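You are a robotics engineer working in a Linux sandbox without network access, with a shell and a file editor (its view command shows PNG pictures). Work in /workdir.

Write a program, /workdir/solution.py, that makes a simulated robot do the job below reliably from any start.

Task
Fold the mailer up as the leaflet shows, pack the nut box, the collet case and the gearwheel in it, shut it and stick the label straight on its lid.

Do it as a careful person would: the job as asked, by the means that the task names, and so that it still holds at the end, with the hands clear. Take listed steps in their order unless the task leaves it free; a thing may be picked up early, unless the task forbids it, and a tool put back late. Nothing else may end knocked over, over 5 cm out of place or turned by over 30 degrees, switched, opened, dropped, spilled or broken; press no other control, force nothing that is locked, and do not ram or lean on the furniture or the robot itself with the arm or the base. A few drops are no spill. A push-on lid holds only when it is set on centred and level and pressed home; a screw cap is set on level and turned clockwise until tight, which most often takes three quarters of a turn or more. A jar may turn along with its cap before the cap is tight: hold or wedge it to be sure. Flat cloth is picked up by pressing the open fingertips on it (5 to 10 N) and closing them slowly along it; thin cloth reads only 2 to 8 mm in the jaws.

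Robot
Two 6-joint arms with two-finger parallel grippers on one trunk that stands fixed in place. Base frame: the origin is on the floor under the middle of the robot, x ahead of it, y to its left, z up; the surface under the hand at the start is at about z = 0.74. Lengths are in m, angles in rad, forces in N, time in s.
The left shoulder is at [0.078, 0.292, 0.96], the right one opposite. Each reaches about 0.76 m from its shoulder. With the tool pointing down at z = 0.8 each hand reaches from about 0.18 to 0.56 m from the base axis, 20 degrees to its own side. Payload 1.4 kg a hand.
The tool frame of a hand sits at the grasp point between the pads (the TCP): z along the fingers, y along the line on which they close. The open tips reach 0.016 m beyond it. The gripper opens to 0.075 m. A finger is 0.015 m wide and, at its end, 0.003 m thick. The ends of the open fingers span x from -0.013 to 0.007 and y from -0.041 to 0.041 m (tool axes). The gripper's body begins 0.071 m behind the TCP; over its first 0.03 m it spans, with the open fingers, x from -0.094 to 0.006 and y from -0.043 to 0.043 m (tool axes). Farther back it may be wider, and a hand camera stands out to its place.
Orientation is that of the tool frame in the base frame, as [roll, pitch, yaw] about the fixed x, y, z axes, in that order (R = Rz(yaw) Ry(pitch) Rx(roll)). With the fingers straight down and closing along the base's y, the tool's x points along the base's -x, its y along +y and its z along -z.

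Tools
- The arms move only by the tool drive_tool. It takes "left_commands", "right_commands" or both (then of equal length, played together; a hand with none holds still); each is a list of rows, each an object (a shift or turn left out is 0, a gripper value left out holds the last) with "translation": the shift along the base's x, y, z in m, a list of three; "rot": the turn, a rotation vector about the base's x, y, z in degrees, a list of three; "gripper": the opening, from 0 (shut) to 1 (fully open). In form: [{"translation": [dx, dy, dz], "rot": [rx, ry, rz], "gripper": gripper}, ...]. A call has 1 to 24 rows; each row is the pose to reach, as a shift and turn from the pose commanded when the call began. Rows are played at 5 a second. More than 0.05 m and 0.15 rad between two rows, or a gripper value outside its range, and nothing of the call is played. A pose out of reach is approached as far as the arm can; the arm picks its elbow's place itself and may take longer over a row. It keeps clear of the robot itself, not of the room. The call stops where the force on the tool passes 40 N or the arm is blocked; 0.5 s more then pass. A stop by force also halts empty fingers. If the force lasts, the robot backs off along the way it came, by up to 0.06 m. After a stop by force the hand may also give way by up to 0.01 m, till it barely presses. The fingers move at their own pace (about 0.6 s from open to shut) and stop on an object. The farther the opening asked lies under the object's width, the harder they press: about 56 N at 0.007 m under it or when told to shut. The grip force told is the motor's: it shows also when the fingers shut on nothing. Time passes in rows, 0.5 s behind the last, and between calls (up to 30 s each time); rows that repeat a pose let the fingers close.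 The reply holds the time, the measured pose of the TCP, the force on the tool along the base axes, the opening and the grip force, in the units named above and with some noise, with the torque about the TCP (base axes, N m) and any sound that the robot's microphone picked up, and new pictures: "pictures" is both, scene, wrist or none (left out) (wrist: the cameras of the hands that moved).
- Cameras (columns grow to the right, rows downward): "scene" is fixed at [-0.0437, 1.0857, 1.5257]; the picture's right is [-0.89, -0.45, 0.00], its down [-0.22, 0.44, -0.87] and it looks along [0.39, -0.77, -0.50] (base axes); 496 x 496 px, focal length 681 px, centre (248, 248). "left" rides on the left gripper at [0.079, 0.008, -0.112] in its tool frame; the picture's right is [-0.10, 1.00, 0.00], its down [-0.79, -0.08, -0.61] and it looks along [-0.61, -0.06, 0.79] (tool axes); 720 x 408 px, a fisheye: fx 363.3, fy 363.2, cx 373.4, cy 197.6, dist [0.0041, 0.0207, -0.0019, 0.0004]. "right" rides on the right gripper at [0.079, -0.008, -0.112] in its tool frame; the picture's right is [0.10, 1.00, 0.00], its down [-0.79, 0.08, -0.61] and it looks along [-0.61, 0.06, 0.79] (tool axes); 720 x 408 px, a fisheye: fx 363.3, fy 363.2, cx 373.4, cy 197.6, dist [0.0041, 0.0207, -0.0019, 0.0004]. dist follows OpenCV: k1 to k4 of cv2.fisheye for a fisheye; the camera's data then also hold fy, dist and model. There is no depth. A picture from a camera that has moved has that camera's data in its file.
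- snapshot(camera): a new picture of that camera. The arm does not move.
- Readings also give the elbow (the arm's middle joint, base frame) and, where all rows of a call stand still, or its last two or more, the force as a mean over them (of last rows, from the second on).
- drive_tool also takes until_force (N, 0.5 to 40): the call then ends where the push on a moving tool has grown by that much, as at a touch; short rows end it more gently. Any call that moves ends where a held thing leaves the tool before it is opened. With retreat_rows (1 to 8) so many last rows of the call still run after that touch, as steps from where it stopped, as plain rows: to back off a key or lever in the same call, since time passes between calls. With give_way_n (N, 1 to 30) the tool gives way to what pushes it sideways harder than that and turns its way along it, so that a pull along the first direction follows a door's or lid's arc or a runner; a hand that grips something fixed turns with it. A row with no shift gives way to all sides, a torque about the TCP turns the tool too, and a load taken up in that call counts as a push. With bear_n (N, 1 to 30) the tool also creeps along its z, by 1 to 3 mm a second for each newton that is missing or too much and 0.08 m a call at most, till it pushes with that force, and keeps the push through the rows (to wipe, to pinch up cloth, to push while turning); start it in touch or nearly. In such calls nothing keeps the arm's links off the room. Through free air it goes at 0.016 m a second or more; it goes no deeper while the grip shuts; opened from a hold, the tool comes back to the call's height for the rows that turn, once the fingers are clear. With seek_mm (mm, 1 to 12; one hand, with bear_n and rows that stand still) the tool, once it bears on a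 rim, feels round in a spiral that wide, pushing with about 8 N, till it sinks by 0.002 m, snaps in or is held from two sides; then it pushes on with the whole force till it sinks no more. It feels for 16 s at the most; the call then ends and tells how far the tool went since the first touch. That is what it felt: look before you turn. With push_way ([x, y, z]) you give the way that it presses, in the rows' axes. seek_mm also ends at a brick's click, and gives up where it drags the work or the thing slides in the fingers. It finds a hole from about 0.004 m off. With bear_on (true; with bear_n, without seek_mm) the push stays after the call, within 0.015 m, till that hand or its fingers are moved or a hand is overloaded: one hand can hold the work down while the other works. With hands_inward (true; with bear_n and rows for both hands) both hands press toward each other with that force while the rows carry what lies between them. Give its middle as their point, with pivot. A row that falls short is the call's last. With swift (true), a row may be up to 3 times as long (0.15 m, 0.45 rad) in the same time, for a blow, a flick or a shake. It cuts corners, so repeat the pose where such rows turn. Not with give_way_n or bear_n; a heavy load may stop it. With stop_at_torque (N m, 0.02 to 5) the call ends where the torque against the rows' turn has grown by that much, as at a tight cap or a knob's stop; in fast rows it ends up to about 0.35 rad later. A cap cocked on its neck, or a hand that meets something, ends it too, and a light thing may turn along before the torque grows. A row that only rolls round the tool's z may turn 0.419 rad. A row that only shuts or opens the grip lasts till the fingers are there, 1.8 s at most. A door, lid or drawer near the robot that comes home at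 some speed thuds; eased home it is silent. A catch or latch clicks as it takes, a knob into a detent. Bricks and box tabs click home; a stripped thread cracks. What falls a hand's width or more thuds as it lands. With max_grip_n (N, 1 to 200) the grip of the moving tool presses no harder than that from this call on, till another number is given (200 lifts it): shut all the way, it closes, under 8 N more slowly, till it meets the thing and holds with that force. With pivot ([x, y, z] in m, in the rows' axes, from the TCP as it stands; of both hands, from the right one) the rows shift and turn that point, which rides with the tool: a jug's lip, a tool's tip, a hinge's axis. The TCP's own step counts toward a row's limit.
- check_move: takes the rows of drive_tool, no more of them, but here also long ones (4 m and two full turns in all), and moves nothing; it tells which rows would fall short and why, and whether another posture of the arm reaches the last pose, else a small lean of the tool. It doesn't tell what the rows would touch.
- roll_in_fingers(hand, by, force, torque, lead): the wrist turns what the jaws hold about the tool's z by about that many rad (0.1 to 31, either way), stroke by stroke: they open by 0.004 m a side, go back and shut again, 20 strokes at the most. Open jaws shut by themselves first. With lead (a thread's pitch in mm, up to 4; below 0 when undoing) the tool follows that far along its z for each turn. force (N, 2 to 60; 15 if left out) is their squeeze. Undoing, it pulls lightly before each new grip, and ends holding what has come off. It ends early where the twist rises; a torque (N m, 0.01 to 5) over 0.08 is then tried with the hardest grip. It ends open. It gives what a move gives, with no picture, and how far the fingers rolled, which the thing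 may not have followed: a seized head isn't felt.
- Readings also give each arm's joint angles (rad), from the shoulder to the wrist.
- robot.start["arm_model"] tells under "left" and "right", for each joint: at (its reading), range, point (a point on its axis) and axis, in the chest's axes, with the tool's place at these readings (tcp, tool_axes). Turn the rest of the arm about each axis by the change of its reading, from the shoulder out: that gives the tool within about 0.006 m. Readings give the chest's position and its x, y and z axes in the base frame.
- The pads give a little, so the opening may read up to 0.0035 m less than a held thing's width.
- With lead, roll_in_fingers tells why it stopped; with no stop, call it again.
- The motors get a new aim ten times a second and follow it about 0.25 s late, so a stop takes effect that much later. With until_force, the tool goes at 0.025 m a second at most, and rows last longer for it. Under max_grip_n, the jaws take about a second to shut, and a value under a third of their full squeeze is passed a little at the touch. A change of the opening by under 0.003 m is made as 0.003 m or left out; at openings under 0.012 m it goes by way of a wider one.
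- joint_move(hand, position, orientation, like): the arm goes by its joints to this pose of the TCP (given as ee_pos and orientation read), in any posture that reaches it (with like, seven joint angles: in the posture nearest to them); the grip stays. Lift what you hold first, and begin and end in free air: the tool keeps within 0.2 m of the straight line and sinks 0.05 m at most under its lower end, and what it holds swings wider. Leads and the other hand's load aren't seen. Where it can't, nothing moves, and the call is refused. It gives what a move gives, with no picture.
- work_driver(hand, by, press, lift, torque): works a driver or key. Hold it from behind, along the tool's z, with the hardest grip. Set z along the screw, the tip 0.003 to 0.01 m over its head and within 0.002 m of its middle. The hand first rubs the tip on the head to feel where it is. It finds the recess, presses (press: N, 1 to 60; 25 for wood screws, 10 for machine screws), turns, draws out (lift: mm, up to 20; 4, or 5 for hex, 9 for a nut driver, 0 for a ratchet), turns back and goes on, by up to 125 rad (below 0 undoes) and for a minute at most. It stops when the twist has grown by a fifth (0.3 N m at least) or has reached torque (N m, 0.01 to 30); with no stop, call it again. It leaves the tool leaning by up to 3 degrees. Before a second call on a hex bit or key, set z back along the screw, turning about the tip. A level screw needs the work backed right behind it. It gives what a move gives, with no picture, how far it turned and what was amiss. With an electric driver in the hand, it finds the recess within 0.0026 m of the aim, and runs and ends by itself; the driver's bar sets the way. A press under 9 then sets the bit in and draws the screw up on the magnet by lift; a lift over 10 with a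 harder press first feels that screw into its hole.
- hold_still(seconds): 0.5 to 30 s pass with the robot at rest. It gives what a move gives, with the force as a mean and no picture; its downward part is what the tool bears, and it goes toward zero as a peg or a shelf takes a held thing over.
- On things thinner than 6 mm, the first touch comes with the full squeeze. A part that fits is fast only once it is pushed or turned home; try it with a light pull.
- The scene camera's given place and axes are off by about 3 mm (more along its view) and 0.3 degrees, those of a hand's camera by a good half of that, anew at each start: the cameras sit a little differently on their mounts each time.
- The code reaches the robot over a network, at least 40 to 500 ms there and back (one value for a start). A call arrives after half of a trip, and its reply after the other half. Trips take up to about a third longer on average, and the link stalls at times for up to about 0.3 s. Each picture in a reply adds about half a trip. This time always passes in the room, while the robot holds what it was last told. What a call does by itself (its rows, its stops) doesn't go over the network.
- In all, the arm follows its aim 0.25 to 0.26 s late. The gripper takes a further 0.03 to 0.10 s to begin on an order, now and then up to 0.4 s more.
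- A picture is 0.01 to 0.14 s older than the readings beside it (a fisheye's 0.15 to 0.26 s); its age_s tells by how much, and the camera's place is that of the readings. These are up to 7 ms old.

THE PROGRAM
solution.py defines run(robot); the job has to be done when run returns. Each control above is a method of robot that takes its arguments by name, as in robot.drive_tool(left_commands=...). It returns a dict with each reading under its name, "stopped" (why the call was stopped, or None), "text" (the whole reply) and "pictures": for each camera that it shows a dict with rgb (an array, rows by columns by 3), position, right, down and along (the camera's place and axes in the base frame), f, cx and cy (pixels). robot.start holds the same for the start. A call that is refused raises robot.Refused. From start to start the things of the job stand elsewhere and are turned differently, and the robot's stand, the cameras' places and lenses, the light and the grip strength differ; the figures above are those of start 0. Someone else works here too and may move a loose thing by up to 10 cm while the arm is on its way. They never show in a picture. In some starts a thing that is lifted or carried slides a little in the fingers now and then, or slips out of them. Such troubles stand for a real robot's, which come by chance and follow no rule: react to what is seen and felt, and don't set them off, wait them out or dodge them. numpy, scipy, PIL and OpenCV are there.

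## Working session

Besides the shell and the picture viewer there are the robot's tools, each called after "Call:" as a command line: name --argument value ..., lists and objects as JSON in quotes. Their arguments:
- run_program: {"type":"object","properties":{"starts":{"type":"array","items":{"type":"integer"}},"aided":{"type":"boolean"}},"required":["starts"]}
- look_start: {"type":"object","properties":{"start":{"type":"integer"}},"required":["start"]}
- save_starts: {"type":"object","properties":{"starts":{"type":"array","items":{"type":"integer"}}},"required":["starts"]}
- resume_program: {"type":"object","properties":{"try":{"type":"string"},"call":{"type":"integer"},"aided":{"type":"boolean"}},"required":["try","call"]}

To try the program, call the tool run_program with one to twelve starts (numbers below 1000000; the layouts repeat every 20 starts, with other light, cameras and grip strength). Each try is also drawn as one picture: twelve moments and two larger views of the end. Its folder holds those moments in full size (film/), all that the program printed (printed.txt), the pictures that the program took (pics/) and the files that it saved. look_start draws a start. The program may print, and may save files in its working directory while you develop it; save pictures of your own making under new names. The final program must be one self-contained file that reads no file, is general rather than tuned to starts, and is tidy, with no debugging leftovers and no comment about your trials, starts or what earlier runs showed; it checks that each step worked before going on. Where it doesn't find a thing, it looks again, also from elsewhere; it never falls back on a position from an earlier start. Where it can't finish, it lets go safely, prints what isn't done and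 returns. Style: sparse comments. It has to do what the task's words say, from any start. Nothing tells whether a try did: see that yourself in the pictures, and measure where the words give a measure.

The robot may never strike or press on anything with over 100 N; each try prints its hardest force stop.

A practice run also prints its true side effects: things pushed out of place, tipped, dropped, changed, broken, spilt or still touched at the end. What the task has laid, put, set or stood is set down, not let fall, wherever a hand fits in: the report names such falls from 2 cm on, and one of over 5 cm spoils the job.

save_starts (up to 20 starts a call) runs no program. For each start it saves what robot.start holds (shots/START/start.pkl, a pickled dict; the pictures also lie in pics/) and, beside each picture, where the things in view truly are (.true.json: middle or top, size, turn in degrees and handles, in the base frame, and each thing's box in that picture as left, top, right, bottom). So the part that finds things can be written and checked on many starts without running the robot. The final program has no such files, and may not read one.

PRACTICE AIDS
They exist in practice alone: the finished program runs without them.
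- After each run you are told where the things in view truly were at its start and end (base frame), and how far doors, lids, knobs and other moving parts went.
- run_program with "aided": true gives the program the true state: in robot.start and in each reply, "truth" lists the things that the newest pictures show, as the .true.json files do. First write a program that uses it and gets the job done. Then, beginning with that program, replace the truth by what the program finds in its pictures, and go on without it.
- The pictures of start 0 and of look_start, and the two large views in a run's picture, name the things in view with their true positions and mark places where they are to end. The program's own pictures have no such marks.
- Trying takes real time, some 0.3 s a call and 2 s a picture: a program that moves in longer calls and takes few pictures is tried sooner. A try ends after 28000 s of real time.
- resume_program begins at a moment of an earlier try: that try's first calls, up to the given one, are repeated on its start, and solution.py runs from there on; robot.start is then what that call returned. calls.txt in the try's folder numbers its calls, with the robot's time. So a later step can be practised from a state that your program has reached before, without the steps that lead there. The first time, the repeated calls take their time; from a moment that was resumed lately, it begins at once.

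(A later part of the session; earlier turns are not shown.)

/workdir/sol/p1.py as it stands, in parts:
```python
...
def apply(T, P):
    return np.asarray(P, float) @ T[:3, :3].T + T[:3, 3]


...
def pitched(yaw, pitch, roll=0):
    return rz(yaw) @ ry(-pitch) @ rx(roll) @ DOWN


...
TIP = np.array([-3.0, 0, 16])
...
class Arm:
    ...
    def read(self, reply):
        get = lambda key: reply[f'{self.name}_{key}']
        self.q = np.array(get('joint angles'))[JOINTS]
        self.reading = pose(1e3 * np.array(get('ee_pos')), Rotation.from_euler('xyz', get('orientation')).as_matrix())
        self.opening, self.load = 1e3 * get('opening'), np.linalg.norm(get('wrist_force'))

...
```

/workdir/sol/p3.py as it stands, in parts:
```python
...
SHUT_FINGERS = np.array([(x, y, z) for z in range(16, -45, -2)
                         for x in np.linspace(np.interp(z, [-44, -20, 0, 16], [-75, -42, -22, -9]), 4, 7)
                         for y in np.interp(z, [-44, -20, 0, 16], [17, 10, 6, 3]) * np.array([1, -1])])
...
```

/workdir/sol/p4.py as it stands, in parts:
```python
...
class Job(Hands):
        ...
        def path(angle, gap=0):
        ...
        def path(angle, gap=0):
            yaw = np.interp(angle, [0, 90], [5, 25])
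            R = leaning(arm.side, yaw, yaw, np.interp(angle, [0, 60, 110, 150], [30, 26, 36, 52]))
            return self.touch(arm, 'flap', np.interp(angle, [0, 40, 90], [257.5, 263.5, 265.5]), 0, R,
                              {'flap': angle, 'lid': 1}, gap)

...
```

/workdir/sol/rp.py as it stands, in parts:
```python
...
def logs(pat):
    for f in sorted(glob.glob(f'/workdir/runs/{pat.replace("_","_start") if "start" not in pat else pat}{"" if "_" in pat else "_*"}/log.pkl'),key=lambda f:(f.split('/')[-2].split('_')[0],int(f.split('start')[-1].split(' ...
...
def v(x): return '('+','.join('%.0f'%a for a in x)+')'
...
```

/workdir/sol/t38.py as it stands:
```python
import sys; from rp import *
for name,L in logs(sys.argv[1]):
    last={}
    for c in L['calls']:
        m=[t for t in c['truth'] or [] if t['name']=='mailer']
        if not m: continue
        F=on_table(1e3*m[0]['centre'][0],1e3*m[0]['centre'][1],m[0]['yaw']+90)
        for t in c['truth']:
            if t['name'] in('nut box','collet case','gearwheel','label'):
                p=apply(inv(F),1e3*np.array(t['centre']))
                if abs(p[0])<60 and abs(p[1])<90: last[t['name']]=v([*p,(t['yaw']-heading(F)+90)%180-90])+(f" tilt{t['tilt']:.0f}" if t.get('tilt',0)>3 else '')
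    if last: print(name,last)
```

```bash
cd /workdir/sol; python3 rp.py 110 a 0 9; python3 rp.py 110_19 c 585 612; python3 rp.py 110_0 c 556 575
```

```text
== 110_start0 NOT DONE shutting the lid t1792
0@0  | 2@19  | 2@67 front16^37 | 2@81 front87^146 Rfe-13 Lfe-13 | 3@102 Rw11^29 | 3@140 back39^78 Rw2 | 3@167 back143 Rbe-14 Rw15 Lbe-8 | 4@188 back74^84 Rbe144 | 5@222 front82 Rfe137 Rbe85 | 6@233 Rfe81 back86 | 6@247 Rt15 Ri31 | 6@263 Rt23 Ri154 | 6@283 Ro55 Rt11 Ri92 | 6@297 Rfe89 Ro87 | 6@311 front88 Rw9 | 7@336 Rt91 Lbe146 | 8@356 Lfe86^145 Lbe86 | 9@367 Lt15 Li32 | 9@383 Lt23 Li154 | 9@403 Lo50 Lt12 Li92 | 9@417 Lfe90 Lo90 | 9@432 Lt85
== 110_start1 NOT DONE folding the flap t1884
0@0  | 1@19  | 1@32  | 2@47 front11 | 2@82 front87^145 Lfe-12 Rfe-12 | 3@103 Rw11^29 | 3@141 back41^82 Rw-1 | 3@168 back142 Lbe-5 Rw15 | 4@187 back74 Rbe143 | 5@220 front81 Rfe80^136 Rbe85 | 6@231 back84 | 6@241 Rt14 Ri33 | 6@262 Ri154 | 6@282 Ro51 Rt6 Ri93 | 6@296 Rfe90 Ro90 Rbe90 | 6@311 front84 | 6@319 front88 back88 Rw8 | 7@347 Lbe86^146 Rt91 Rw3 | 8@383 Lfe84^142 | 9@396 Lt15 Li31 | 9@415 Lt19 Li154 | 9@435 Lo68 Lt9 Li92 | 9@449 Lo90 | 9@463 Lt90
== 110_start2 NOT DONE folding the flap t1923
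0@0  | 1@22  | 2@36  | 2@85 front9 | 2@99 front88^147 Rfe-13 Lfe-13 | 3@121 Rw13^32 | 3@157 back41^82 Rw-0 | 3@185 back141 Rbe-10 Rw16 | 4@204 back72 Rbe142 | 5@239 Rbe84 front82 Rfe80^135 | 6@250 back83 | 6@268 Rt14 Ri33 | 6@288 Ri154 | 6@308 Ro52 Rt7 Ri92 | 6@322 Rbe89 Ro89 Rfe89 | 6@336 back87 front88 Rw9 | 7@369 Rt91 Lbe86^145 Rw2 | 8@406 Lfe82^139 | 9@419 Li36 Lt16 | 9@438 Li92^154 | 9@457 Lt9 Lfe87 Lo65 | 9@471 Lo88 | 9@486 Lt90
== 110_start3 NOT DONE folding the flap t1700
0@0  | 1@19  | 2@32  | 2@51  | 2@65 front11 | 2@79 Lfe-13 Rfe-13 front87^146 | 3@99 Rw12^29 | 3@138 back39^79 Rw1 | 3@165 back142 Rw16 | 4@184 Rbe139 back73 | 5@218 Rfe82^138 front83 Rbe82 | 6@229 back84 | 6@238 Ri33 Rt15 | 6@255 Ri155 | 6@275 Ri92 Rt1 Ro52 | 6@289 Rfe89 Ro89 Rbe89 | 6@303 front88 back86 Rw10 | 7@329 Rt92 Lbe86^145 | 8@364 Lfe83^141 | 9@376 Li31 Lt15 | 9@393 Li155 | 9@414 Li92 Lt1 Lo58 | 9@428 Lo88 | 9@442 Lt86
== 110_start5 NOT DONE packing the nut box t1875
0@0  | 1@20  !!the gearwheel has been moved @park:1410.pick:1364 n24 | 1@33  | 2@47 front9 | 2@81  | 2@99  | 2@111 Lfe-13 Rfe-13 front88^146 | 3@126 Rw14^32 | 3@163 back38^76 Rw2 | 3@190 back143 Rw16 Lbe-7 | 4@211 Rbe87^146 back72 | 5@245 Rfe81^136 front82 | 6@257 back85 | 6@269 Ri29 Rt15 | 6@285 Ri155 | 6@306 Ri93 Rt2 Ro60 | 6@320 Rfe90 Ro90 | 6@334 front88 back88 Rw9 | 7@361 Rt91 Rw4 Lbe87^147 | 8@396 Lfe84^141 | 9@407 Li34 Lt14 | 9@424 Li155 | 9@445 Li92 Lt1 Lo58 | 9@459 Lo88 | 9@473 Lt90
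== 110_start7 NOT DONE shutting the lid t1963
0@0  | 1@18  | 1@31  | 2@49 front8 | 2@68 front36^68 | 2@82 front84^142 | 3@102 Rw13^32 | 3@140 back37^75 Rw2 lid1^10 | 3@167 Rbe-9 back141 Rw16 | 4@186 Rbe142 back72 | 5@219 front79 Rfe80^135 Rbe84 | 6@230 front85 back84 | 6@244 Rt15 Ri33 | 6@261 Ri155 | 6@282 Ro50 Rt3 Ri98 | 6@296 Rfe90 Ro90 Ri92 Rbe90 | 6@311 front88 back88 Rw10 | 7@340 Rt91 Rw2 Lbe89^150 | 8@376 Lfe82^139 | 9@387 Li30 Lt15 | 9@404 Li155 | 9@425 Li92 Lt5 Lfe86 Lo59 | 9@439 Lo90 | 9@453 Lt89
== 110_start8 NOT DONE raising the front wall t1324
0@0  | 1@19  | 1@32  | 2@46  | 2@65  | 2@79  | 2@117  !!right hand out of reach,..m; short by 0.005 m and 0.017 rad) @raise_front:1505.pry:1123 n123 | 2@142  | 2@160  | 2@243  !!right hand out of reach,..m; short by 0.005 m and 0.017 rad) @raise_front:1505.pry:1123 n318 | 2@333  !!right hand out of reach,..m; short by 0.008 m and 0.035 rad) @raise_front:1505.pry:1123 n389 | 2@404  !!right hand out of reach,..m; short by 0.009 m and 0.035 rad) @raise_front:1505.pry:1123 n414 | 2@429  !!right hand out of reach,..m; short by 0.006 m and 0.017 rad) @raise_front:1505.pry:1123 n455
== 110_start10 finished t1917
0@0  | 1@20  | 2@36 front18^40 | 2@85 front86^143 Rfe-8 Lfe-8 | 3@107 Rw13^32 | 3@145 back38^77 Rw1 | 3@172 back141 Rbe-8 Rw16 | 4@191 back72 Rbe146 | 5@224 front80 Rbe87 Rfe132 | 6@235 back83 | 6@245 Rfe78 Rt15 Ri30 | 6@261 Ri152 | 6@282 Ro53 Rt6 Ri90 | 6@296 Ro90 Rfe90 | 6@310 front83 | 6@320 back88 front88 Rw10 | 7@347 Rt91 Lbe84^141 Rw3 | 8@383 Lfe85^144 | 9@394 Li31 Lt14 | 9@411 Li155 | 9@432 Lo60 Li92 Lt2 | 9@446 Lo88 Lbe89 | 9@460 Lt86
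== 110_start13 NOT DONE folding the flap t1761
0@0  | 2@20 front12 | 2@66 front88^148 Rfe-15 Lfe-15 | 3@87 Rw12^30 | 3@123 back42^83 Rw-1 | 3@151 back142 Rbe-11 Rw15 | 4@170 back75 Rbe141 | 5@204 front82 Rfe135 Rbe84 | 6@215 back84 | 6@230 Rfe80 Rt14 Ri33 | 6@251 Ri155 | 6@271 Ro52 Rt2 Ri94 | 6@285 Rfe90 Ro90 Rbe90 | 6@299 front88 back88 Rw8 | 7@324 Rt92 Lbe85^144 Rw2 | 8@360 Lfe82^138 | 9@373 Lt17 Li28 | 9@392 Li154 | 9@413 Lo28 Lt9 Li92^104 | 9@427 Lfe90 Lo90 Lbe90 | 9@443 Lt89
== 110_start14 NOT DONE shutting the lid t1769
0@0  | 1@19  | 2@32 front5 | 2@66 front34^56 | 2@80 front82^138 | 3@99 Rw17^37 | 3@138 back39^78 Rw0 | 3@165 back142 Rw15 | 4@185 Rbe144 back73 | 5@219 Rfe78^133 Rbe86 | 6@230 front82 back84 | 6@249 Rt15 Ri33 | 6@265 front77 Rt23 Ri154 | 6@285 Ro51 Rt11 Ri92 | 6@299 Rfe90 Ro90 Rbe90 | 6@314 front82 | 6@322 front88 back87 Rw8 | 7@351 Rt92 Lbe153 | 8@371 Lfe142 Lbe91 | 9@382 Lfe84 Li34 Lt14 | 9@419 Li155 | 9@440 Lo58 Li92 Lt1 | 9@454 Lo87 | 9@468 Lt90
== 110_start17 NOT DONE packing the gearwheel t1630
0@0  | 1@19  | 2@32  | 2@67 front28^50 | 2@81 Rfe-6 front85^143 Lfe-6 | 3@103 Rw11^29 | 3@138 back41^82 Rw0 | 3@165 Rbe-10 back142 Rw16 Lbe-5 | 4@184 Rbe142 back73 | 5@218 Rbe84 Rfe132 front80 | 6@229 back84 Rfe78 | 6@242 Rt20 Ri42 | 6@256 Rt26 Ri154 | 6@274 Ro55 Rt12 Ri92 | 6@288 Ro89 Rbe89 Rfe89 | 6@302 front85 | 6@310 back88 Rw9 | 7@333 Rt91 Rw3 | 7@372 Lbe88^148 | 8@385 Lfe81^137 | 9@398 Li30 Lt15 | 9@417 Li154 | 9@438 Li92 Lt6 Lo56 Lfe86 | 9@452 Lo89 | 9@466 Lt90
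== 110_start19 NOT DONE folding the flap t1932
0@0  | 1@18  | 2@31 front5 | 2@50 front39^65 | 2@64 front79^134 | 3@81 Rw12^30 | 3@116 back42^82 Rw-1 | 3@143 back142 Lbe-6 Rw15 | 4@162 back75 Rbe141 | 5@197 Rfe137 Rbe84 | 6@208 front79 Rfe81 back85 | 6@231  | 6@247 Rt15 Ri34 | 6@267 Rt21 Ri154 | 6@287 Ro51 Rt10 Ri93 | 6@301 Rfe90 Ro90 Rbe90 | 6@315  | 6@323 front88 Rw8 | 7@353 Rt91 Lbe88^148 Rw3 | 8@389 Lfe83^140 | 9@401 Lt15 Li29 | 9@418 Li155 | 9@439 Lo59 Lt1 Li93 | 9@453 Lo86 | 9@467 Lt90
== 110_start19 NOT DONE folding the flap t1932
585 1674 look:1015.snap:986 snap M(-1,4,2,0) Rw8 
586 1681 fold_flap:1769.travel:976  l(50,128,171) lag(46,-26,-14) z185.2 f(0,0,0) o50  
587 1686 fold_flap:1769.travel:976  l(50,128,171) lag(-2,-1,-3) z174.2 f(0,0,0) o50  
588 1689 fold_flap:1770  l(50,58,123) lag(2,-1,-2) z125.0 f(0,0,0) o50  
589 1693 fold_flap:1771.pinch:1077  l(50,58,123) lag(1,1,-1) z124.1 f(0,0,0) o3  
590 1695 fold_flap:1772  l(50,58,123) lag(0,-1,2) z121.7 f(0,0,-8) o3  
591 1700 fold_in:1159.travel:976  r(84,-0,247) lag(27,100,8) z239.8 f(0,0,0) o0  
592 1703 fold_in:1159.travel:976  r(84,-0,247) lag(2,0,-0) z247.7 f(0,0,0) o0  
593 1705 fold_flap:1783.fold_in:1160  r(84,-0,207) lag(1,-0,1) z206.6 f(0,0,0) o0  
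594 1706 fold_in:1161.follow:1101  l(50,58,123) lag(0,-2,2) z121.7 f(2,-0,-8) o3 r(51,0,211) lag(-1,-1,4) z207.8 f(-2,0,-0) o0  
595 1708 fold_in:1161.follow:1101  l(50,58,123) lag(1,-2,2) z121.5 f(1,0,-8) o3 r(22,0,206) lag(-12,-2,-0) z205.9 f(-1,-0,-1) o0  
596 1709 fold_in:1161.follow:1101  l(50,58,123) lag(1,-3,2) z121.6 f(2,0,-8) o3 r(22,0,206) lag(-10,-2,0) z205.5 f(-2,-0,-2) o0  
597 1711 fold_in:1161.follow:1101  l(50,58,123) lag(1,-3,2) z121.5 f(3,0,-8) o3 r(22,0,206) lag(-7,-2,1) z204.6 f(-3,-0,-3) o0  
598 1712 fold_in:1161.follow:1101  l(50,58,123) lag(2,-2,2) z121.5 f(1,0,-8) o3 r(4,0,185) lag(-21,-3,-16) z200.8 f(-1,-0,-4) o0  
599 1714 fold_in:1161.follow:1101  l(50,58,123) lag(2,-2,2) z121.5 f(1,0,-8) o3 r(4,0,185) lag(-21,-3,-16) z200.4 f(-1,-0,-4) o0  
600 1715 fold_in:1161.follow:1101  l(50,58,123) lag(2,-2,2) z121.5 f(1,0,-8) o3 r(4,0,185) lag(-21,-3,-16) z200.4 f(-1,-0,-4) o0  
601 1717 fold_in:1161.follow:1101  l(50,58,123) lag(2,-2,2) z121.3 f(0,0,-8) o3 r(1,0,157) lag(-34,-7,-30) z186.6 f(1,0,-4) o0  
602 1718 fold_in:1161.follow:1101  l(50,58,123) lag(2,-2,2) z121.3 f(0,0,-8) o3 r(1,0,157) lag(-34,-7,-30) z186.6 f(1,0,-4) o0  
603 1719 fold_in:1161.follow:1101  l(50,58,123) lag(2,-2,2) z121.3 f(0,0,-8) o3 r(1,0,157) lag(-34,-7,-30) z186.6 f(1,0,-4) o0  
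604 1721 fold_in:1161.follow:1101  l(50,58,123) lag(2,-2,2) z121.3 f(0,0,-8) o3 r(6,0,142) lag(-36,-8,-38) z180.4 f(2,0,-3) o0  
605 1722 fold_in:1161.follow:1101  l(50,58,123) lag(2,-2,2) z121.3 f(0,0,-8) o3 r(6,0,142) lag(-36,-8,-38) z180.3 f(2,0,-3) o0  
606 1723 fold_in:1161.follow:1101  l(50,58,123) lag(2,-2,2) z121.3 f(0,0,-8) o3 r(6,0,142) lag(-36,-8,-38) z180.3 f(2,0,-3) o0  
607 1723 fold_in:1162.wait:314 snap M(-3,4,-1,0) flap51 Rw8 
608 1730 fold_in:1162.wait:314 hold  
609 1732 fold_flap:1783.fold_in:1164  r(19,0,206) lag(-6,-2,-4) z209.5 f(0,0,0) o0  
610 1733 fold_flap:1783.fold_in:1165  r(-61,-30,206) lag(-2,-0,-0) z206.0 f(0,0,0) o0  
611 1735 fold_flap:1784.release:1041  l(50,58,123) lag(1,-1,-1) z124.5 f(0,0,0) o3  
612 1737 fold_flap:1784.release:1043  l(50,58,123) lag(1,-1,-0) z123.7 f(0,0,0) o32  
== 110_start0 NOT DONE shutting the lid t1792
556 1405 fold_flap:1769.travel:976  l(50,128,171) lag(1,-1,-3) z173.7 f(0,0,0) o50  
557 1408 fold_flap:1770  l(50,58,123) lag(-0,-2,-3) z126.8 f(0,0,0) o50  
558 1412 fold_flap:1771.pinch:1077  l(50,58,123) lag(-1,-2,-1) z124.6 f(0,0,0) o3  
559 1413 fold_flap:1772  l(50,58,123) lag(-1,-3,2) z121.9 f(0,0,-8) o3  
560 1419 fold_in:1159.travel:976  r(85,0,248) lag(27,32,-1) z248.9 f(0,0,0) o0  
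561 1421 fold_in:1159.travel:976  r(85,0,248) lag(-1,1,-2) z249.6 f(0,0,0) o0  
562 1422 fold_flap:1783.fold_in:1160  r(85,0,208) lag(-1,-0,1) z206.2 f(0,0,0) o0  
563 1423 fold_in:1161.follow:1101  l(50,58,123) lag(-2,-5,2) z121.9 f(2,0,-8) o3 r(53,0,212) lag(-4,0,4) z207.2 f(-2,-0,-0) o0  
564 1425 fold_in:1161.follow:1101  l(50,58,123) lag(-1,-5,1) z122.0 f(2,-0,-8) o3 r(24,0,206) lag(-14,-2,3) z202.6 f(-2,0,-2) o0  
565 1426 fold_in:1161.follow:1101  l(50,58,123) lag(-1,-5,1) z122.2 f(2,-0,-8) o3 r(24,0,206) lag(-12,-1,3) z202.3 f(-2,0,-2) o0  
566 1427 fold_in:1161.follow:1101  l(50,58,123) lag(-1,-5,1) z122.0 f(3,0,-8) o3 r(24,0,206) lag(-11,-1,4) z201.7 f(-3,-0,-3) o0  
567 1428 fold_in:1161.follow:1101  l(50,58,123) lag(0,-4,2) z121.9 f(1,-0,-8) o3 r(6,0,185) lag(-16,-2,-7) z191.2 f(-1,0,-4) o0  
568 1429 fold_in:1161.follow:1101  l(50,58,123) lag(-0,-4,2) z121.9 f(1,-0,-8) o3 r(6,0,185) lag(-8,1,-2) z186.8 f(-1,0,-4) o0  
569 1431 fold_in:1161.follow:1101  l(50,58,123) lag(0,-3,1) z122.0 f(0,0,-8) o3 r(3,0,157) lag(-8,1,-2) z158.6 f(1,0,-4) o0  
570 1432 fold_in:1161.follow:1101  l(50,58,123) lag(0,-3,1) z122.0 f(0,0,-8) o3 r(8,-0,143) lag(-9,2,-6) z149.1 f(2,-0,-3) o0  
571 1432 fold_in:1162.wait:314 snap M(1,-3,-1,0) flap124 Lt84 Rw9 Li95 
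572 1438 fold_in:1162.wait:314 hold  
573 1440 fold_flap:1783.fold_in:1164  r(21,-0,206) lag(0,-2,-1) z207.0 f(0,0,0) o0  
574 1441 fold_flap:1783.fold_in:1165  r(-59,-30,206) lag(-1,-2,1) z204.9 f(0,0,0) o0  
575 1442 fold_flap:1784.release:1041  l(50,58,123) lag(-1,-2,-1) z124.5 f(0,0,0) o3  
```

```bash
cd /workdir/sol; cat rv.py; python3 rv.py 110_19:607 110_13:608 110_0:571 110_3:566 110_0:658 110_7:738
```

```text
# rv.py RUN:N ... : replays looks and draws them
import sys,json,pickle,glob,time
exec(''.join(open(f'/workdir/sol/p{i}.py').read() for i in(1,2,3,4))); exec(open('/workdir/sol/wrap.py').read().split('_real_call,')[0])
_t=open('/workdir/sol/tv.py').read(); exec(_t[_t.index('def drawview'):_t.index('NAMES=')]); np.set_printoptions(suppress=True,precision=1,linewidth=200)
import rp
CACHE={}
def log(run):
    if run not in CACHE: CACHE.clear(); CACHE[run]=pickle.load(open(f'/workdir/runs/{run}/log.pkl','rb'))
    return CACHE[run]
def num(run,n):
    a=sorted({int(f.split('/')[-1].split('_')[0]) for f in glob.glob(f'/workdir/runs/{run}/pics/*.png')}); b=[c['n'] for c in log(run)['calls'] if c.get('pic',c['truth'] is not None)]
    return a[1:][b.index(n)] if len(a)-1>=len(b) else a[b.index(n)]
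def picture(run,n,cam):
    n=num(run,n)
    f=f'/workdir/runs/{run}/pics/{n:03d}_{cam}'; p=json.load(open(f+'.json')); p['rgb']=cv2.imread(f+'.png')[...,::-1].copy(); return p
def restore(run,state):
    class R: start=log(run)['start']
    j=Job(R); load_job(j,state); return j
def replay(run,e):
    j=restore(run,e['before']); v=View(getattr(j,e['arm']),picture(run,e['n'],e['arm'])); ok=j.see(v,e['flat'])
    return j,v,dict(e,ok=ok,fit=j.eye.fit,frame=j.frame,folds=j.folds)
if __name__=='__main__':
    ims=[]
    for a in sys.argv[1:]:
        run,n=a.split(':'); n=int(n); run=run if 'start' in run else run.replace('_','_start'); e=[e for e in log(run)['sees'] if e['n']==n]
        if e:
            j,v,r=replay(run,e[0]); print(run,rp.seeline(r),' '.join(f'{rp.sh(h)}{x:.0f}' for h,x in e[0]['tf'].items() if abs(x)>3)); ims.append(drawedges(j.eye,v,drawview(j.eye,v,a)))
        else:
            n=min((c['n'] for c in log(run)['calls'] if c['pic']),key=lambda k:abs(k-n)); a+=f'>{n}'
            f=sorted(glob.glob(f'/workdir/runs/{run}/pics/{num(run,n):03d}_*.png'))[0]; im=cv2.imread(f)
            if im.shape[0]==496: im=cv2.resize(im[130:400,60:496] if len(sys.argv)<8 else im[150:360,100:470],(720,408),interpolation=cv2.INTER_CUBIC)
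            cv2.putText(im,a,(4,16),0,0.55,(0,255,255),1); ims.append(im)
    if len(ims)>4: ims=[cv2.resize(i,None,fx=.7,fy=.7,interpolation=cv2.INTER_AREA) for i in ims]
    sheet(ims,2 if len(ims)<5 else 3)
```

View /workdir/v/a.png

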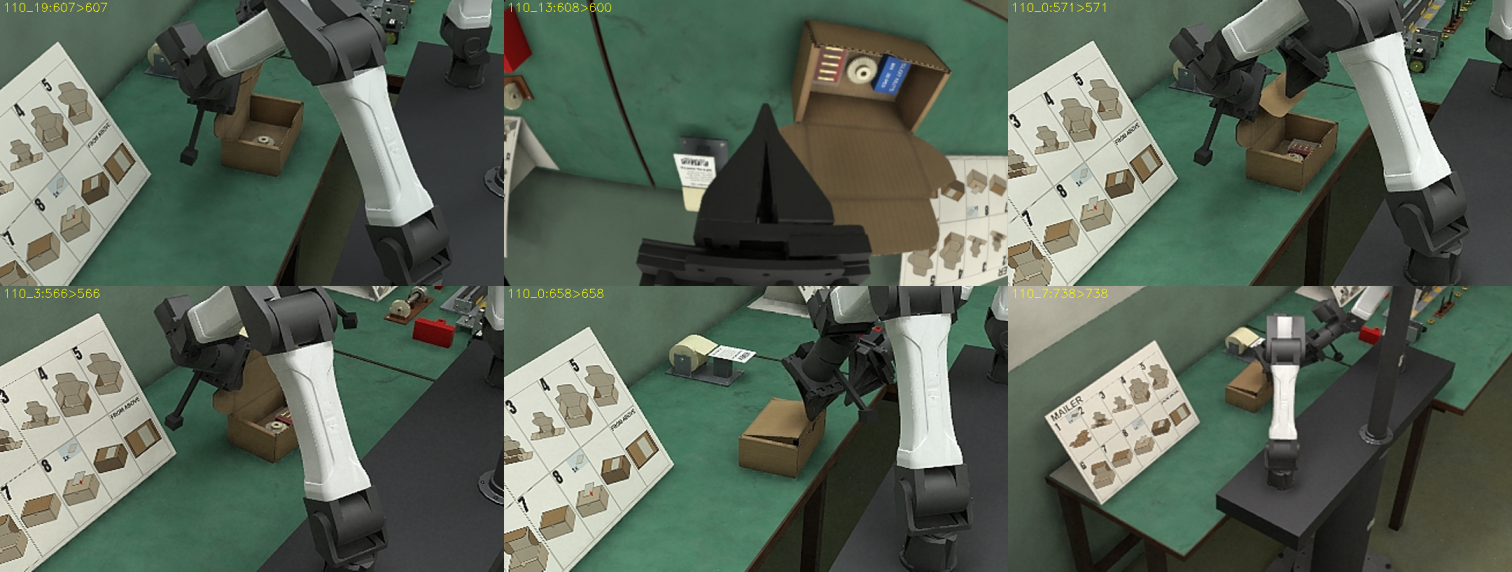

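```bash
cd /workdir/sol; python3 rp.py 110_5 c 536 552 | cut -c1-150; python3 rp.py 110_1 c 529 577 | grep -v "travel\|snap" | cut -c1-150; python3 t38.py 110; python3 rv.py 110_5:549 110_1:543 110_1:577 110_19:544 110_14:533 110_2:606
```

```text
== 110_start5 NOT DONE packing the nut box t1875
536 1446 look_at:1029.snap:986 snap M(-3,-1,0,0) Rw9 
537 1452 pick:1358.travel:976  l(-46,482,53) lag(0,1,-0) z53.5 f(0,0,0) o62  
538 1454 pick:1358.travel:976  l(-46,482,53) lag(0,1,-0) z53.5 f(0,0,0) o62  
539 1454 pick:1359.snap:986 snap M(-3,-1,0,0) Rw9 
540 1456 pack:1745.pick:1366  l(-47,482,8) lag(-2,-0,-1) z9.4 f(0,0,0) o62  
541 1460 pack:1745.pick:1367  l(-47,482,8) lag(-0,-0,-1) z8.7 f(0,0,0) o38  
542 1462 pack:1745.pick:1371  l(-47,482,43) lag(3,1,4) z39.3 f(0,0,0) o38  
543 1467 pack:1747.travel:976  l(-25,150,130) lag(-32,-108,32) z97.7 f(0,0,0) o38  
544 1470 pack:1747.travel:976  l(-25,150,130) lag(2,-1,3) z127.5 f(0,0,0) o38  
545 1473 pack:1748  l(-10,-44,91) lag(2,1,-0) z90.9 f(0,0,0) o38  
546 1476 pack:1750  l(-1,-39,17) lag(-1,2,-2) z18.2 f(0,0,0) o38  
547 1482 pack:1754  l(-1,-39,17) lag(-1,3,-2) z18.4 f(0,0,0) o40  
548 1484 pack:1756  l(-20,-44,116) lag(3,-2,9) z106.5 f(0,0,0) o40  
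549 1490 look:1014.travel:976  l(-50,130,172) lag(3,0,2) z169.2 f(0,0,0) o38  
550 1490 look:1015.snap:986 snap M(-23,5,0,0)  
551 1495 stand_by:983.travel:976  l(-53,269,234) lag(-1,1,2) z232.4 f(0,0,0) o38  
552 1500 hold_front:1486.travel:976  r(-55,-60,105) lag(-36,80,-30) z134.9 f(0,0,0) o40  
== 110_start1 NOT DONE folding the flap t1884
533 1431 pack:1745.pick:1366  l(-71,498,8) lag(-1,1,-0) z8.4 f(0,0,0) o62  
534 1434 pack:1745.pick:1367  l(-71,498,8) lag(1,0,1) z7.3 f(0,0,0) o38  
535 1436 pack:1745.pick:1371  l(-71,498,43) lag(3,0,3) z40.3 f(0,0,0) o38  
538 1448 pack:1748  l(-10,-44,91) lag(2,-0,-1) z91.7 f(0,0,0) o38  
539 1451 pack:1750  l(-1,-39,17) lag(-0,1,-0) z16.9 f(0,0,0) o38  
540 1457 pack:1754  l(-1,-39,17) lag(0,1,-0) z16.8 f(0,0,0) o41  
541 1459 pack:1756  l(-20,-44,116) lag(2,-3,12) z103.4 f(0,0,0) o41  
548 1481 bring_to:1433.hold_front:1487  r(-53,-45,57) lag(-1,0,-0) z57.1 f(0,0,0) o40  
549 1485 hold_front:1488.pinch:1077  r(-53,-45,57) lag(1,0,1) z55.6 f(0,0,0) o3  
550 1487 bring_to:1433.hold_front:1491  r(-53,-45,59) lag(2,2,1) z57.3 f(0,0,0) o3  
551 1489 bring_to:1433.hold_front:1493  r(-53,-45,59) lag(-1,1,0) z58.5 f(0,0,0) o3  
552 1490 bring_to:1433.hold_front:1494  r(-53,-45,57) lag(0,3,3) z54.1 f(0,0,-8) o3  
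553 1492 bring_to:1434.release:1041  r(-53,-45,57) lag(1,1,1) z55.8 f(0,0,0) o3  
554 1493 bring_to:1434.release:1043  r(-53,-45,57) lag(1,2,1) z55.7 f(0,0,0) o32  
555 1494 bring_to:1434.release:1044  r(-54,-78,122) lag(1,0,1) z120.5 f(0,0,0) o32  
568 1533 pack:1745.pick:1366  l(15,365,8) lag(-1,0,-1) z8.7 f(0,0,0) o60  
569 1537 pack:1745.pick:1367  l(15,365,8) lag(-0,-0,1) z7.4 f(0,0,0) o35  
570 1538 pack:1745.pick:1371  l(15,365,43) lag(4,-1,4) z38.7 f(0,0,0) o35  
573 1550 pack:1748  l(-10,44,91) lag(2,0,0) z90.0 f(0,0,0) o35  
574 1553 pack:1750  l(-1,39,17) lag(2,-2,1) z15.7 f(0,0,0) o35  
575 1559 pack:1754  l(-1,39,17) lag(1,-2,1) z15.9 f(0,0,0) o39  
576 1561 pack:1756  l(-20,44,116) lag(3,-4,12) z103.5 f(0,0,0) o39  
110_start0 {'gearwheel': '(1,-0,11,88)', 'collet case': '(-6,-46,11,6)', 'nut box': '(-7,46,11,2)'}
110_start1 {'gearwheel': '(4,2,11,-73)'}
110_start2 {'gearwheel': '(-8,-6,11,63)', 'collet case': '(-2,-45,11,-3)', 'nut box': '(-19,33,11,-3)'}
110_start3 {'gearwheel': '(10,2,11,17)', 'collet case': '(2,-44,11,-1)', 'nut box': '(1,43,11,-2)'}
110_start5 {'gearwheel': '(-3,-2,11,68)', 'collet case': '(-56,-2,101,1) tilt12'}
110_start7 {'gearwheel': '(1,-0,11,-43)', 'collet case': '(-1,-47,11,9)', 'nut box': '(-2,44,11,-1)'}
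110_start10 {'gearwheel': '(2,-0,11,45)', 'collet case': '(-2,-44,11,3)', 'nut box': '(-1,44,11,1)'}
110_start13 {'gearwheel': '(2,-1,11,-75)', 'collet case': '(-2,-47,11,1)', 'nut box': '(-2,41,11,-1)'}
110_start14 {'gearwheel': '(-2,0,11,10)', 'collet case': '(-3,-39,11,9)', 'nut box': '(1,38,16,-1) tilt17'}
110_start19 {'gearwheel': '(0,0,11,-78)', 'nut box': '(1,44,11,-3)'}
```

View /workdir/v/a.png

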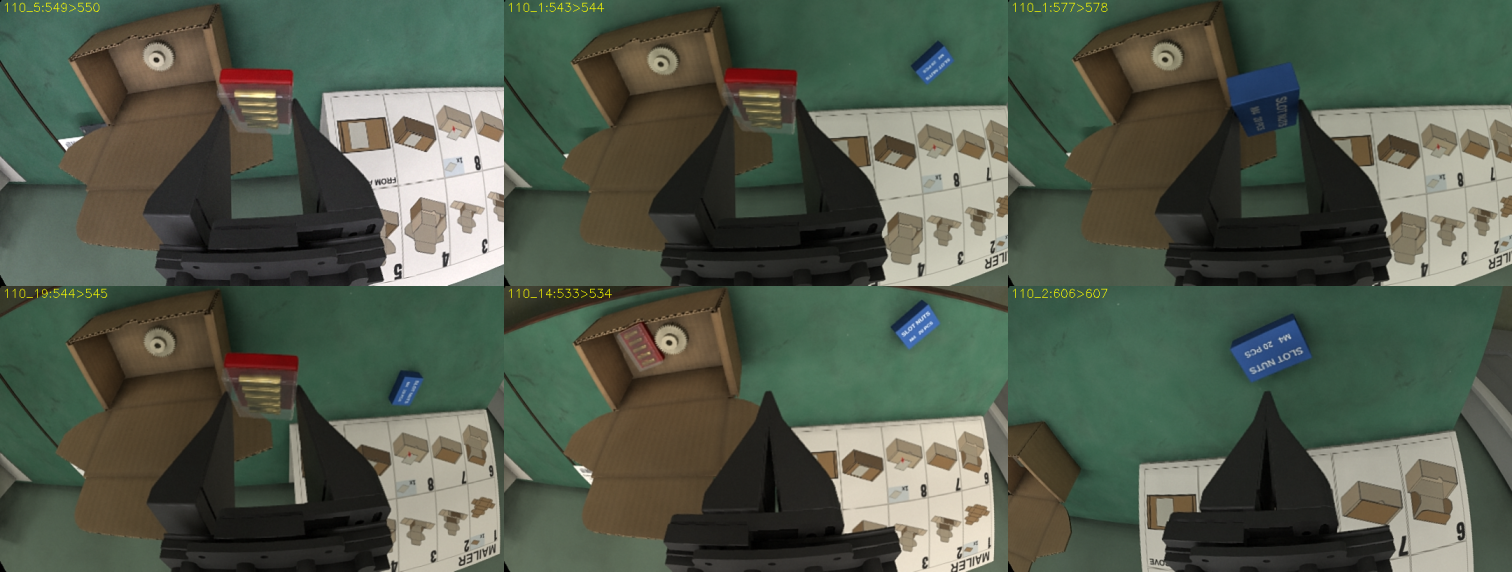

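```bash
cd /workdir/sol; cat > t41.py <<'EOF'
import sys; from rp import *
for name,L in logs(sys.argv[1]):
    o=[]; C=L['calls']
    for i,c in enumerate(C):
        if c['where'] and c['where'][-1]==sys.argv[2]:
            a=c['arms']['l']; p=C[i-1]['arms']['l']; o.append(f"n{c['n']} dt{c['t']-C[i-1]['t']:.1f} o{p['opening']:.0f}>{a['opening']:.0f} g{a['grip']:.0f} F{v(p['felt'])}>{v(a['felt'])} lag{v(apply(a['goal']-a['pose'],a['contact']))}")
    print(name[9:],' | '.join(o))
EOF
python3 t41.py 110 pack:1754; sed -n 545,549p /workdir/runs/110_start5/calls.txt | cut -c1-400
```

```text
0 n489 dt1.6 o38>47 g0 F(0,0,-0)>(0,1,1) lag(0,0,-2) | n506 dt6.3 o38>42 g0 F(1,-0,0)>(1,-1,1) lag(-0,3,-3) | n537 dt1.6 o35>41 g0 F(-0,0,0)>(0,1,-0) lag(2,-4,-2)
1 n522 dt1.7 o37>46 g0 F(-0,0,0)>(-0,1,1) lag(0,2,-3) | n540 dt6.3 o38>41 g0 F(0,0,-0)>(-1,1,0) lag(0,1,-0) | n575 dt6.4 o35>39 g0 F(-1,1,-1)>(-0,1,-0) lag(1,-2,1)
2 n555 dt1.7 o38>47 g0 F(-0,1,1)>(-0,0,1) lag(0,2,-4) | n587 dt1.7 o38>47 g0 F(1,-1,0)>(-1,1,2) lag(-1,4,-8) | n621 dt6.3 o35>40 g0 F(-1,2,-0)>(-0,0,-0) lag(-0,1,-2)
3 n498 dt1.7 o37>46 g0 F(1,-1,0)>(-0,1,0) lag(-0,1,-2) | n515 dt1.7 o38>47 g0 F(0,-1,0)>(1,-1,0) lag(-1,3,-2) | n531 dt1.6 o35>42 g0 F(-1,1,0)>(-1,2,1) lag(1,-4,-2)
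5 n530 dt1.8 o38>47 g0 F(0,1,-0)>(1,0,0) lag(1,1,-2) | n547 dt6.3 o38>40 g0 F(1,-0,0)>(-1,-0,2) lag(-1,3,-2)
7 n509 dt1.5 o37>46 g0 F(-0,1,-0)>(-1,1,0) lag(-0,2,-3) | n526 dt6.2 o38>42 g0 F(-1,-1,0)>(-0,-1,1) lag(0,4,-4) | n558 dt6.2 o35>40 g0 F(-0,2,0)>(-1,0,0) lag(1,-3,-2)
8 
10 n525 dt1.5 o37>46 g0 F(-0,1,-0)>(-0,0,0) lag(1,0,-2) | n544 dt6.1 o38>42 g0 F(1,-1,1)>(0,-1,2) lag(-1,4,-4) | n577 dt1.6 o35>42 g0 F(-1,1,1)>(0,1,4) lag(-0,-2,-5)
13 n509 dt1.6 o37>46 g0 F(-1,1,-1)>(-1,-0,0) lag(0,1,-3) | n550 dt6.3 o38>42 g0 F(0,-2,-1)>(0,0,1) lag(-1,3,-3) | n583 dt1.7 o35>42 g0 F(-0,1,-0)>(-1,2,0) lag(0,-4,-4)
14 n513 dt1.6 o37>46 g0 F(-1,-1,0)>(-0,0,-0) lag(0,2,-3) | n530 dt6.2 o38>42 g0 F(-1,-0,-1)>(1,-1,-0) lag(-0,3,-3) | n562 dt2.0 o35>44 g0 F(-1,2,3)>(0,-0,-0) lag(-2,-0,-9)
17 
19 n510 dt2.0 o37>46 g0 F(-1,1,0)>(0,1,0) lag(1,0,-2) | n541 dt6.5 o38>41 g0 F(0,0,1)>(0,0,1) lag(0,0,-1) | n582 dt1.9 o35>43 g0 F(-0,2,2)>(0,1,4) lag(-1,-3,-6)
545 1473.2 s drive_tool
546 1476.0 s drive_tool
547 1482.3 s drive_tool
548 1484.3 s drive_tool
549 1489.6 s drive_tool
```

```bash
cd /workdir/sol; cat > t42.py <<'EOF'
exec(''.join(open(f'/workdir/sol/p{i}.py').read() for i in(1,2,3,4))); np.set_printoptions(suppress=True,precision=0)
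def show(y,z,yaw,pitch,roll,op):
    R=pitched(yaw,pitch,roll); p=np.array([-1,y,z+9*abs(R[2,0])+2*abs(R[2,1])])
    for s in(1,-1):
        F=SHUT_FINGERS[SHUT_FINGERS[:,1]*s>0]+[0,s*op/2,0]; P=p+(F-TIP)@R.T; low=P[P[:,2]<68]
        print('  finger',s,'below rim: x',low[:,0].min().round(),low[:,0].max().round(),'y',low[:,1].min().round(),low[:,1].max().round(),'tip',P[:7].mean(0),'all y',P[:,1].min().round(),P[:,1].max().round())
    print('  rail',p+(np.array([[6,43,-65],[6,-43,-65]])-TIP)@R.T)
for a in[(-39,11,8,35,-12,42),(-44,11,0,35,-12,47),(39,11,-8,35,12,40)]: print(a); show(*a)
EOF
python3 t42.py; diff <(sed -n '/def pack/,/def count_packed/p' old/p4.py) <(sed -n '/def pack/,/def count_packed/p' p4.py); python3 - <<'EOF'
import sys; sys.path.insert(0,'/workdir/sol')
from rp import *
for name,L in logs('109'):
    o=[]; C=L['calls']
    for i,c in enumerate(C):
        if c['where'] and c['where'][-1].startswith('pack:') and c['arms']['l']['opening']>C[i-1]['arms']['l']['opening']+1 and len(c['where'])==1:
            a=c['arms']['l']; p=C[i-1]['arms']['l']; o.append(f"n{c['n']} dt{c['t']-C[i-1]['t']:.1f} o{p['opening']:.0f}>{a['opening']:.0f} lag{v(apply(a['goal']-a['pose'],a['contact']))}")
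    if o: print(name[9:],' | '.join(o))
EOF
```

```text
(-39, 11, 8, 35, -12, 42)
  finger 1 below rim: x -42.0 10.0 y -16.0 7.0 tip [ -2. -15.  12.] all y -16.0 14.0
  finger -1 below rim: x -41.0 9.0 y -70.0 -61.0 tip [ -1. -63.  20.] all y -70.0 -60.0
  rail [[-56.  13.  69.]
 [-55. -72.  84.]]
(-44, 11, 0, 35, -12, 47)
  finger 1 below rim: x -36.0 16.0 y -18.0 8.0 tip [  2. -18.  12.] all y -18.0 8.0
  finger -1 below rim: x -45.0 6.0 y -71.0 -69.0 tip [ -5. -70.  21.] all y -71.0 -69.0
  rail [[-49.  15.  69.]
 [-59. -69.  84.]]
(39, 11, -8, 35, 12, 40)
  finger 1 below rim: x -41.0 9.0 y 60.0 69.0 tip [-1. 62. 20.] all y 60.0 69.0
  finger -1 below rim: x -42.0 10.0 y -6.0 17.0 tip [-2. 16. 12.] all y -13.0 17.0
  rail [[-55.  72.  84.]
 [-56. -13.  69.]]
2c2
<         arm, y = self.left, BERTHS[name]
---
>         arm, y, s = self.left, BERTHS[name], np.sign(BERTHS[name])
13c13
<         G = lambda x, z: self.tip_at(arm, x, y, z, 0, 35, 12 * np.sign(y))
---
>         G = lambda x, z, inward=0: self.tip_at(arm, x, y - s * inward, z, -8 * s, 35, 12 * s)
17c17
<         self.go(arm, [G(-1, 60), G(-1, 12)], hold=2, step=12)
---
>         self.go(arm, [G(-1, 60), G(-1, 14), G(-1, 11, 5)], hold=2, step=12)
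23c23
<         self.go(arm, [G(-1, 60), G(-10, 85), G(-20, 110)], step=25)
---
>         self.go(arm, [G(-1, 60, 5), G(-10, 85), G(-20, 110)], step=25)
1 n531 dt1.5 o37>46 lag(0,1,-1) | n549 dt1.9 o38>47 lag(1,0,-3) | n566 dt1.7 o35>44 lag(2,-1,-1)
5 n587 dt1.7 o37>46 lag(-0,-0,-1) | n604 dt1.7 o38>46 lag(1,1,-0) | n634 dt1.8 o35>44 lag(2,-0,-1)
10 n628 dt1.6 o18>27 lag(-2,2,-2) | n646 dt1.6 o38>47 lag(1,-1,-2) | n665 dt1.5 o35>44 lag(2,1,-0)
12 n689 dt1.6 o37>46 lag(0,-1,-1) | n706 dt1.6 o38>47 lag(-0,1,-2) | n724 dt1.6 o35>44 lag(-1,-1,-6)
13 n553 dt1.6 o38>47 lag(0,1,-3) | n570 dt1.5 o38>47 lag(1,1,-1) | n588 dt1.6 o35>44 lag(1,1,-1)
```

```bash
cd /workdir/sol; python3 rp.py 110_17 c 512 518 | cut -c1-150;  python3 rp.py 110_17 c 533 537 | cut -c1-170; python3 rp.py 110_17 c 576 581 | cut -c1-150; python3 rp.py 110_17 f 0 999; python3 rp.py 110_14 S 660 710; python3 rp.py 110_10 S 690 770;  python3 rv.py 110_17:515 110_17:534 110_17:518 110_14:674 110_14:684 110_10:698
```

```text
== 110_start17 NOT DONE packing the gearwheel t1630
512 1291 look_at:1029.snap:986 snap M(-0,5,0,0) Rw9 
513 1297 pick:1358.travel:976  l(-107,421,53) lag(6,-11,-84) z137.5 f(0,0,0) o63  
514 1302 pick:1358.travel:976  l(-107,421,53) lag(0,1,-1) z54.4 f(0,0,0) o63  
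515 1302 pick:1359.snap:986 snap M(-0,5,0,0) Rw9 
516 1305 pack:1745.pick:1366  l(-108,418,8) lag(0,0,-1) z9.5 f(0,0,0) o63  
517 1312 pack:1745.pick:1367  l(-108,418,8) lag(2,-5,-3) z11.1 f(0,0,0) o0  
518 1312  snap M(-0,5,0,0) Rw9 
== 110_start17 NOT DONE packing the gearwheel t1630
533 1365 pick:1358.travel:976  l(-103,415,53) lag(-1,-0,-1) z54.6 f(0,0,0) o63  
534 1365 pick:1359.snap:986 snap M(2,6,0,0) Rw9 
535 1368 pack:1745.pick:1366  l(-103,413,8) lag(0,0,-0) z8.4 f(0,0,0) o63  
536 1373 pack:1745.pick:1367  l(-103,413,8) lag(3,-4,-2) z9.7 f(0,0,0) o10  stopped in row 1 (left hand): the force on the tool passed its limit at 40 N (the readings are
537 1373  snap M(2,6,0,0) Rw9 
== 110_start17 NOT DONE packing the gearwheel t1630
576 1479 pick:1359.snap:986 snap M(2,6,0,0) Rw9 
577 1481 pack:1745.pick:1366  l(-97,405,8) lag(-0,-0,-0) z8.6 f(0,0,0) o63  
578 1486 pack:1745.pick:1367  l(-97,405,8) lag(5,-7,-1) z9.2 f(0,0,0) o25  
579 1487 pack:1745.pick:1371  l(-97,405,43) lag(2,-2,17) z26.6 f(0,0,0) o0  stopped in row 2 (left hand): the held thing left the tool; the commanded 
580 1488 pack:1745.pick:1371  l(-97,405,43) lag(2,-1,1) z42.0 f(0,0,0) o0 r(-70,-269,234) lag(-0,-1,-0) z234.5 f(0,0,0) o0  
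581 1488  snap M(2,6,0,0) Rw9 
== 110_start17 NOT DONE packing the gearwheel t1630
n1 nut (-25,10,2); n1 col (-15,-0,4); n1 gea (-18,5); n1 lab none; n2 nut (7,4,-1); n2 col none; n2 gea (4,3); n5 nut none; n5 col none; n5 gea none; n5 lab (-4,-1,88); n7 nut none; n7 col (1,4,-2); n7 gea none; n7 lab none; n9 nut (3,5,-2); n9 col (0,4,-2); n9 gea (1,3); n9 lab (-6,-0,90); n13 nut (7,1,-1); n13 col none; n13 gea (4,-0); n15 nut none; n15 col none; n15 gea none; n17 nut none; n17 col none; n17 gea (7,-4); n21 nut (5,-3,-1); n21 col none; n21 gea (2,-1); n23 gea (2,-3); n32 nut (3,-3,-2); n32 col none; n32 gea (2,-3); n512 nut (1,-3,-1); n512 col none; n512 gea (0,-1); n515 gea (-0,-4); n531 nut (1,-3,-2); n531 col none; n531 gea (0,-0); n534 gea (-1,-3); n552 nut (2,-3,-2); n552 col none; n552 gea (1,-2); n555 gea (1,-3); n573 nut (2,-3,-2); n573 col none; n573 gea (1,-1); n576 gea (1,-2); n594 nut (1,-3,-2); n594 col none; n594 gea (-0,-2); n597 gea (-0,-3); n615 nut (1,-3,-1); n615 col none; n615 gea (1,-1); n618 gea (0,-2)
== 110_start14 NOT DONE shutting the lid t1769
56 n674r 0.88 (-4,-2,-2) lid 84/92; n684r 0.87 (-4,-0,-1) lid 84/92; n694r 0.88 (-5,-0,-1) lid 83/92; n704r 0.87 (-5,-1,-1) lid 83/92
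== 110_start10 finished t1917
58 n696r 0.84 (-13,-7,-1) lid 98/89 Lt 90/85; n698r 0.92 (-13,-6,-1) lid 99/89 Lt 90/85; n709l 0.83  Lt 90/85 Lfe 82/89 lid 99/89; n755l 0.93  Lt 90/85 Lfe 82/89
110_start14 n674r 0.88 (-4,-2,-2) lid 84/92 lid92 front89 flap88 Lt90 Rt88 Lw97 Rw97 Li90 Ri91 Lo90
110_start14 n684r 0.87 (-4,-0,-1) lid 84/92 lid92 front89 flap88 Lt90 Rt88 Lw97 Rw97 Li90 Lo90 Ri91
110_start10 n698r 0.92 (-13,-6,-1) lid 99/89 Lt 90/85 lid89 flap90 front89 Lt85 Lw98 Rt88 Rw96 Li95 Lo90 Ri91
```

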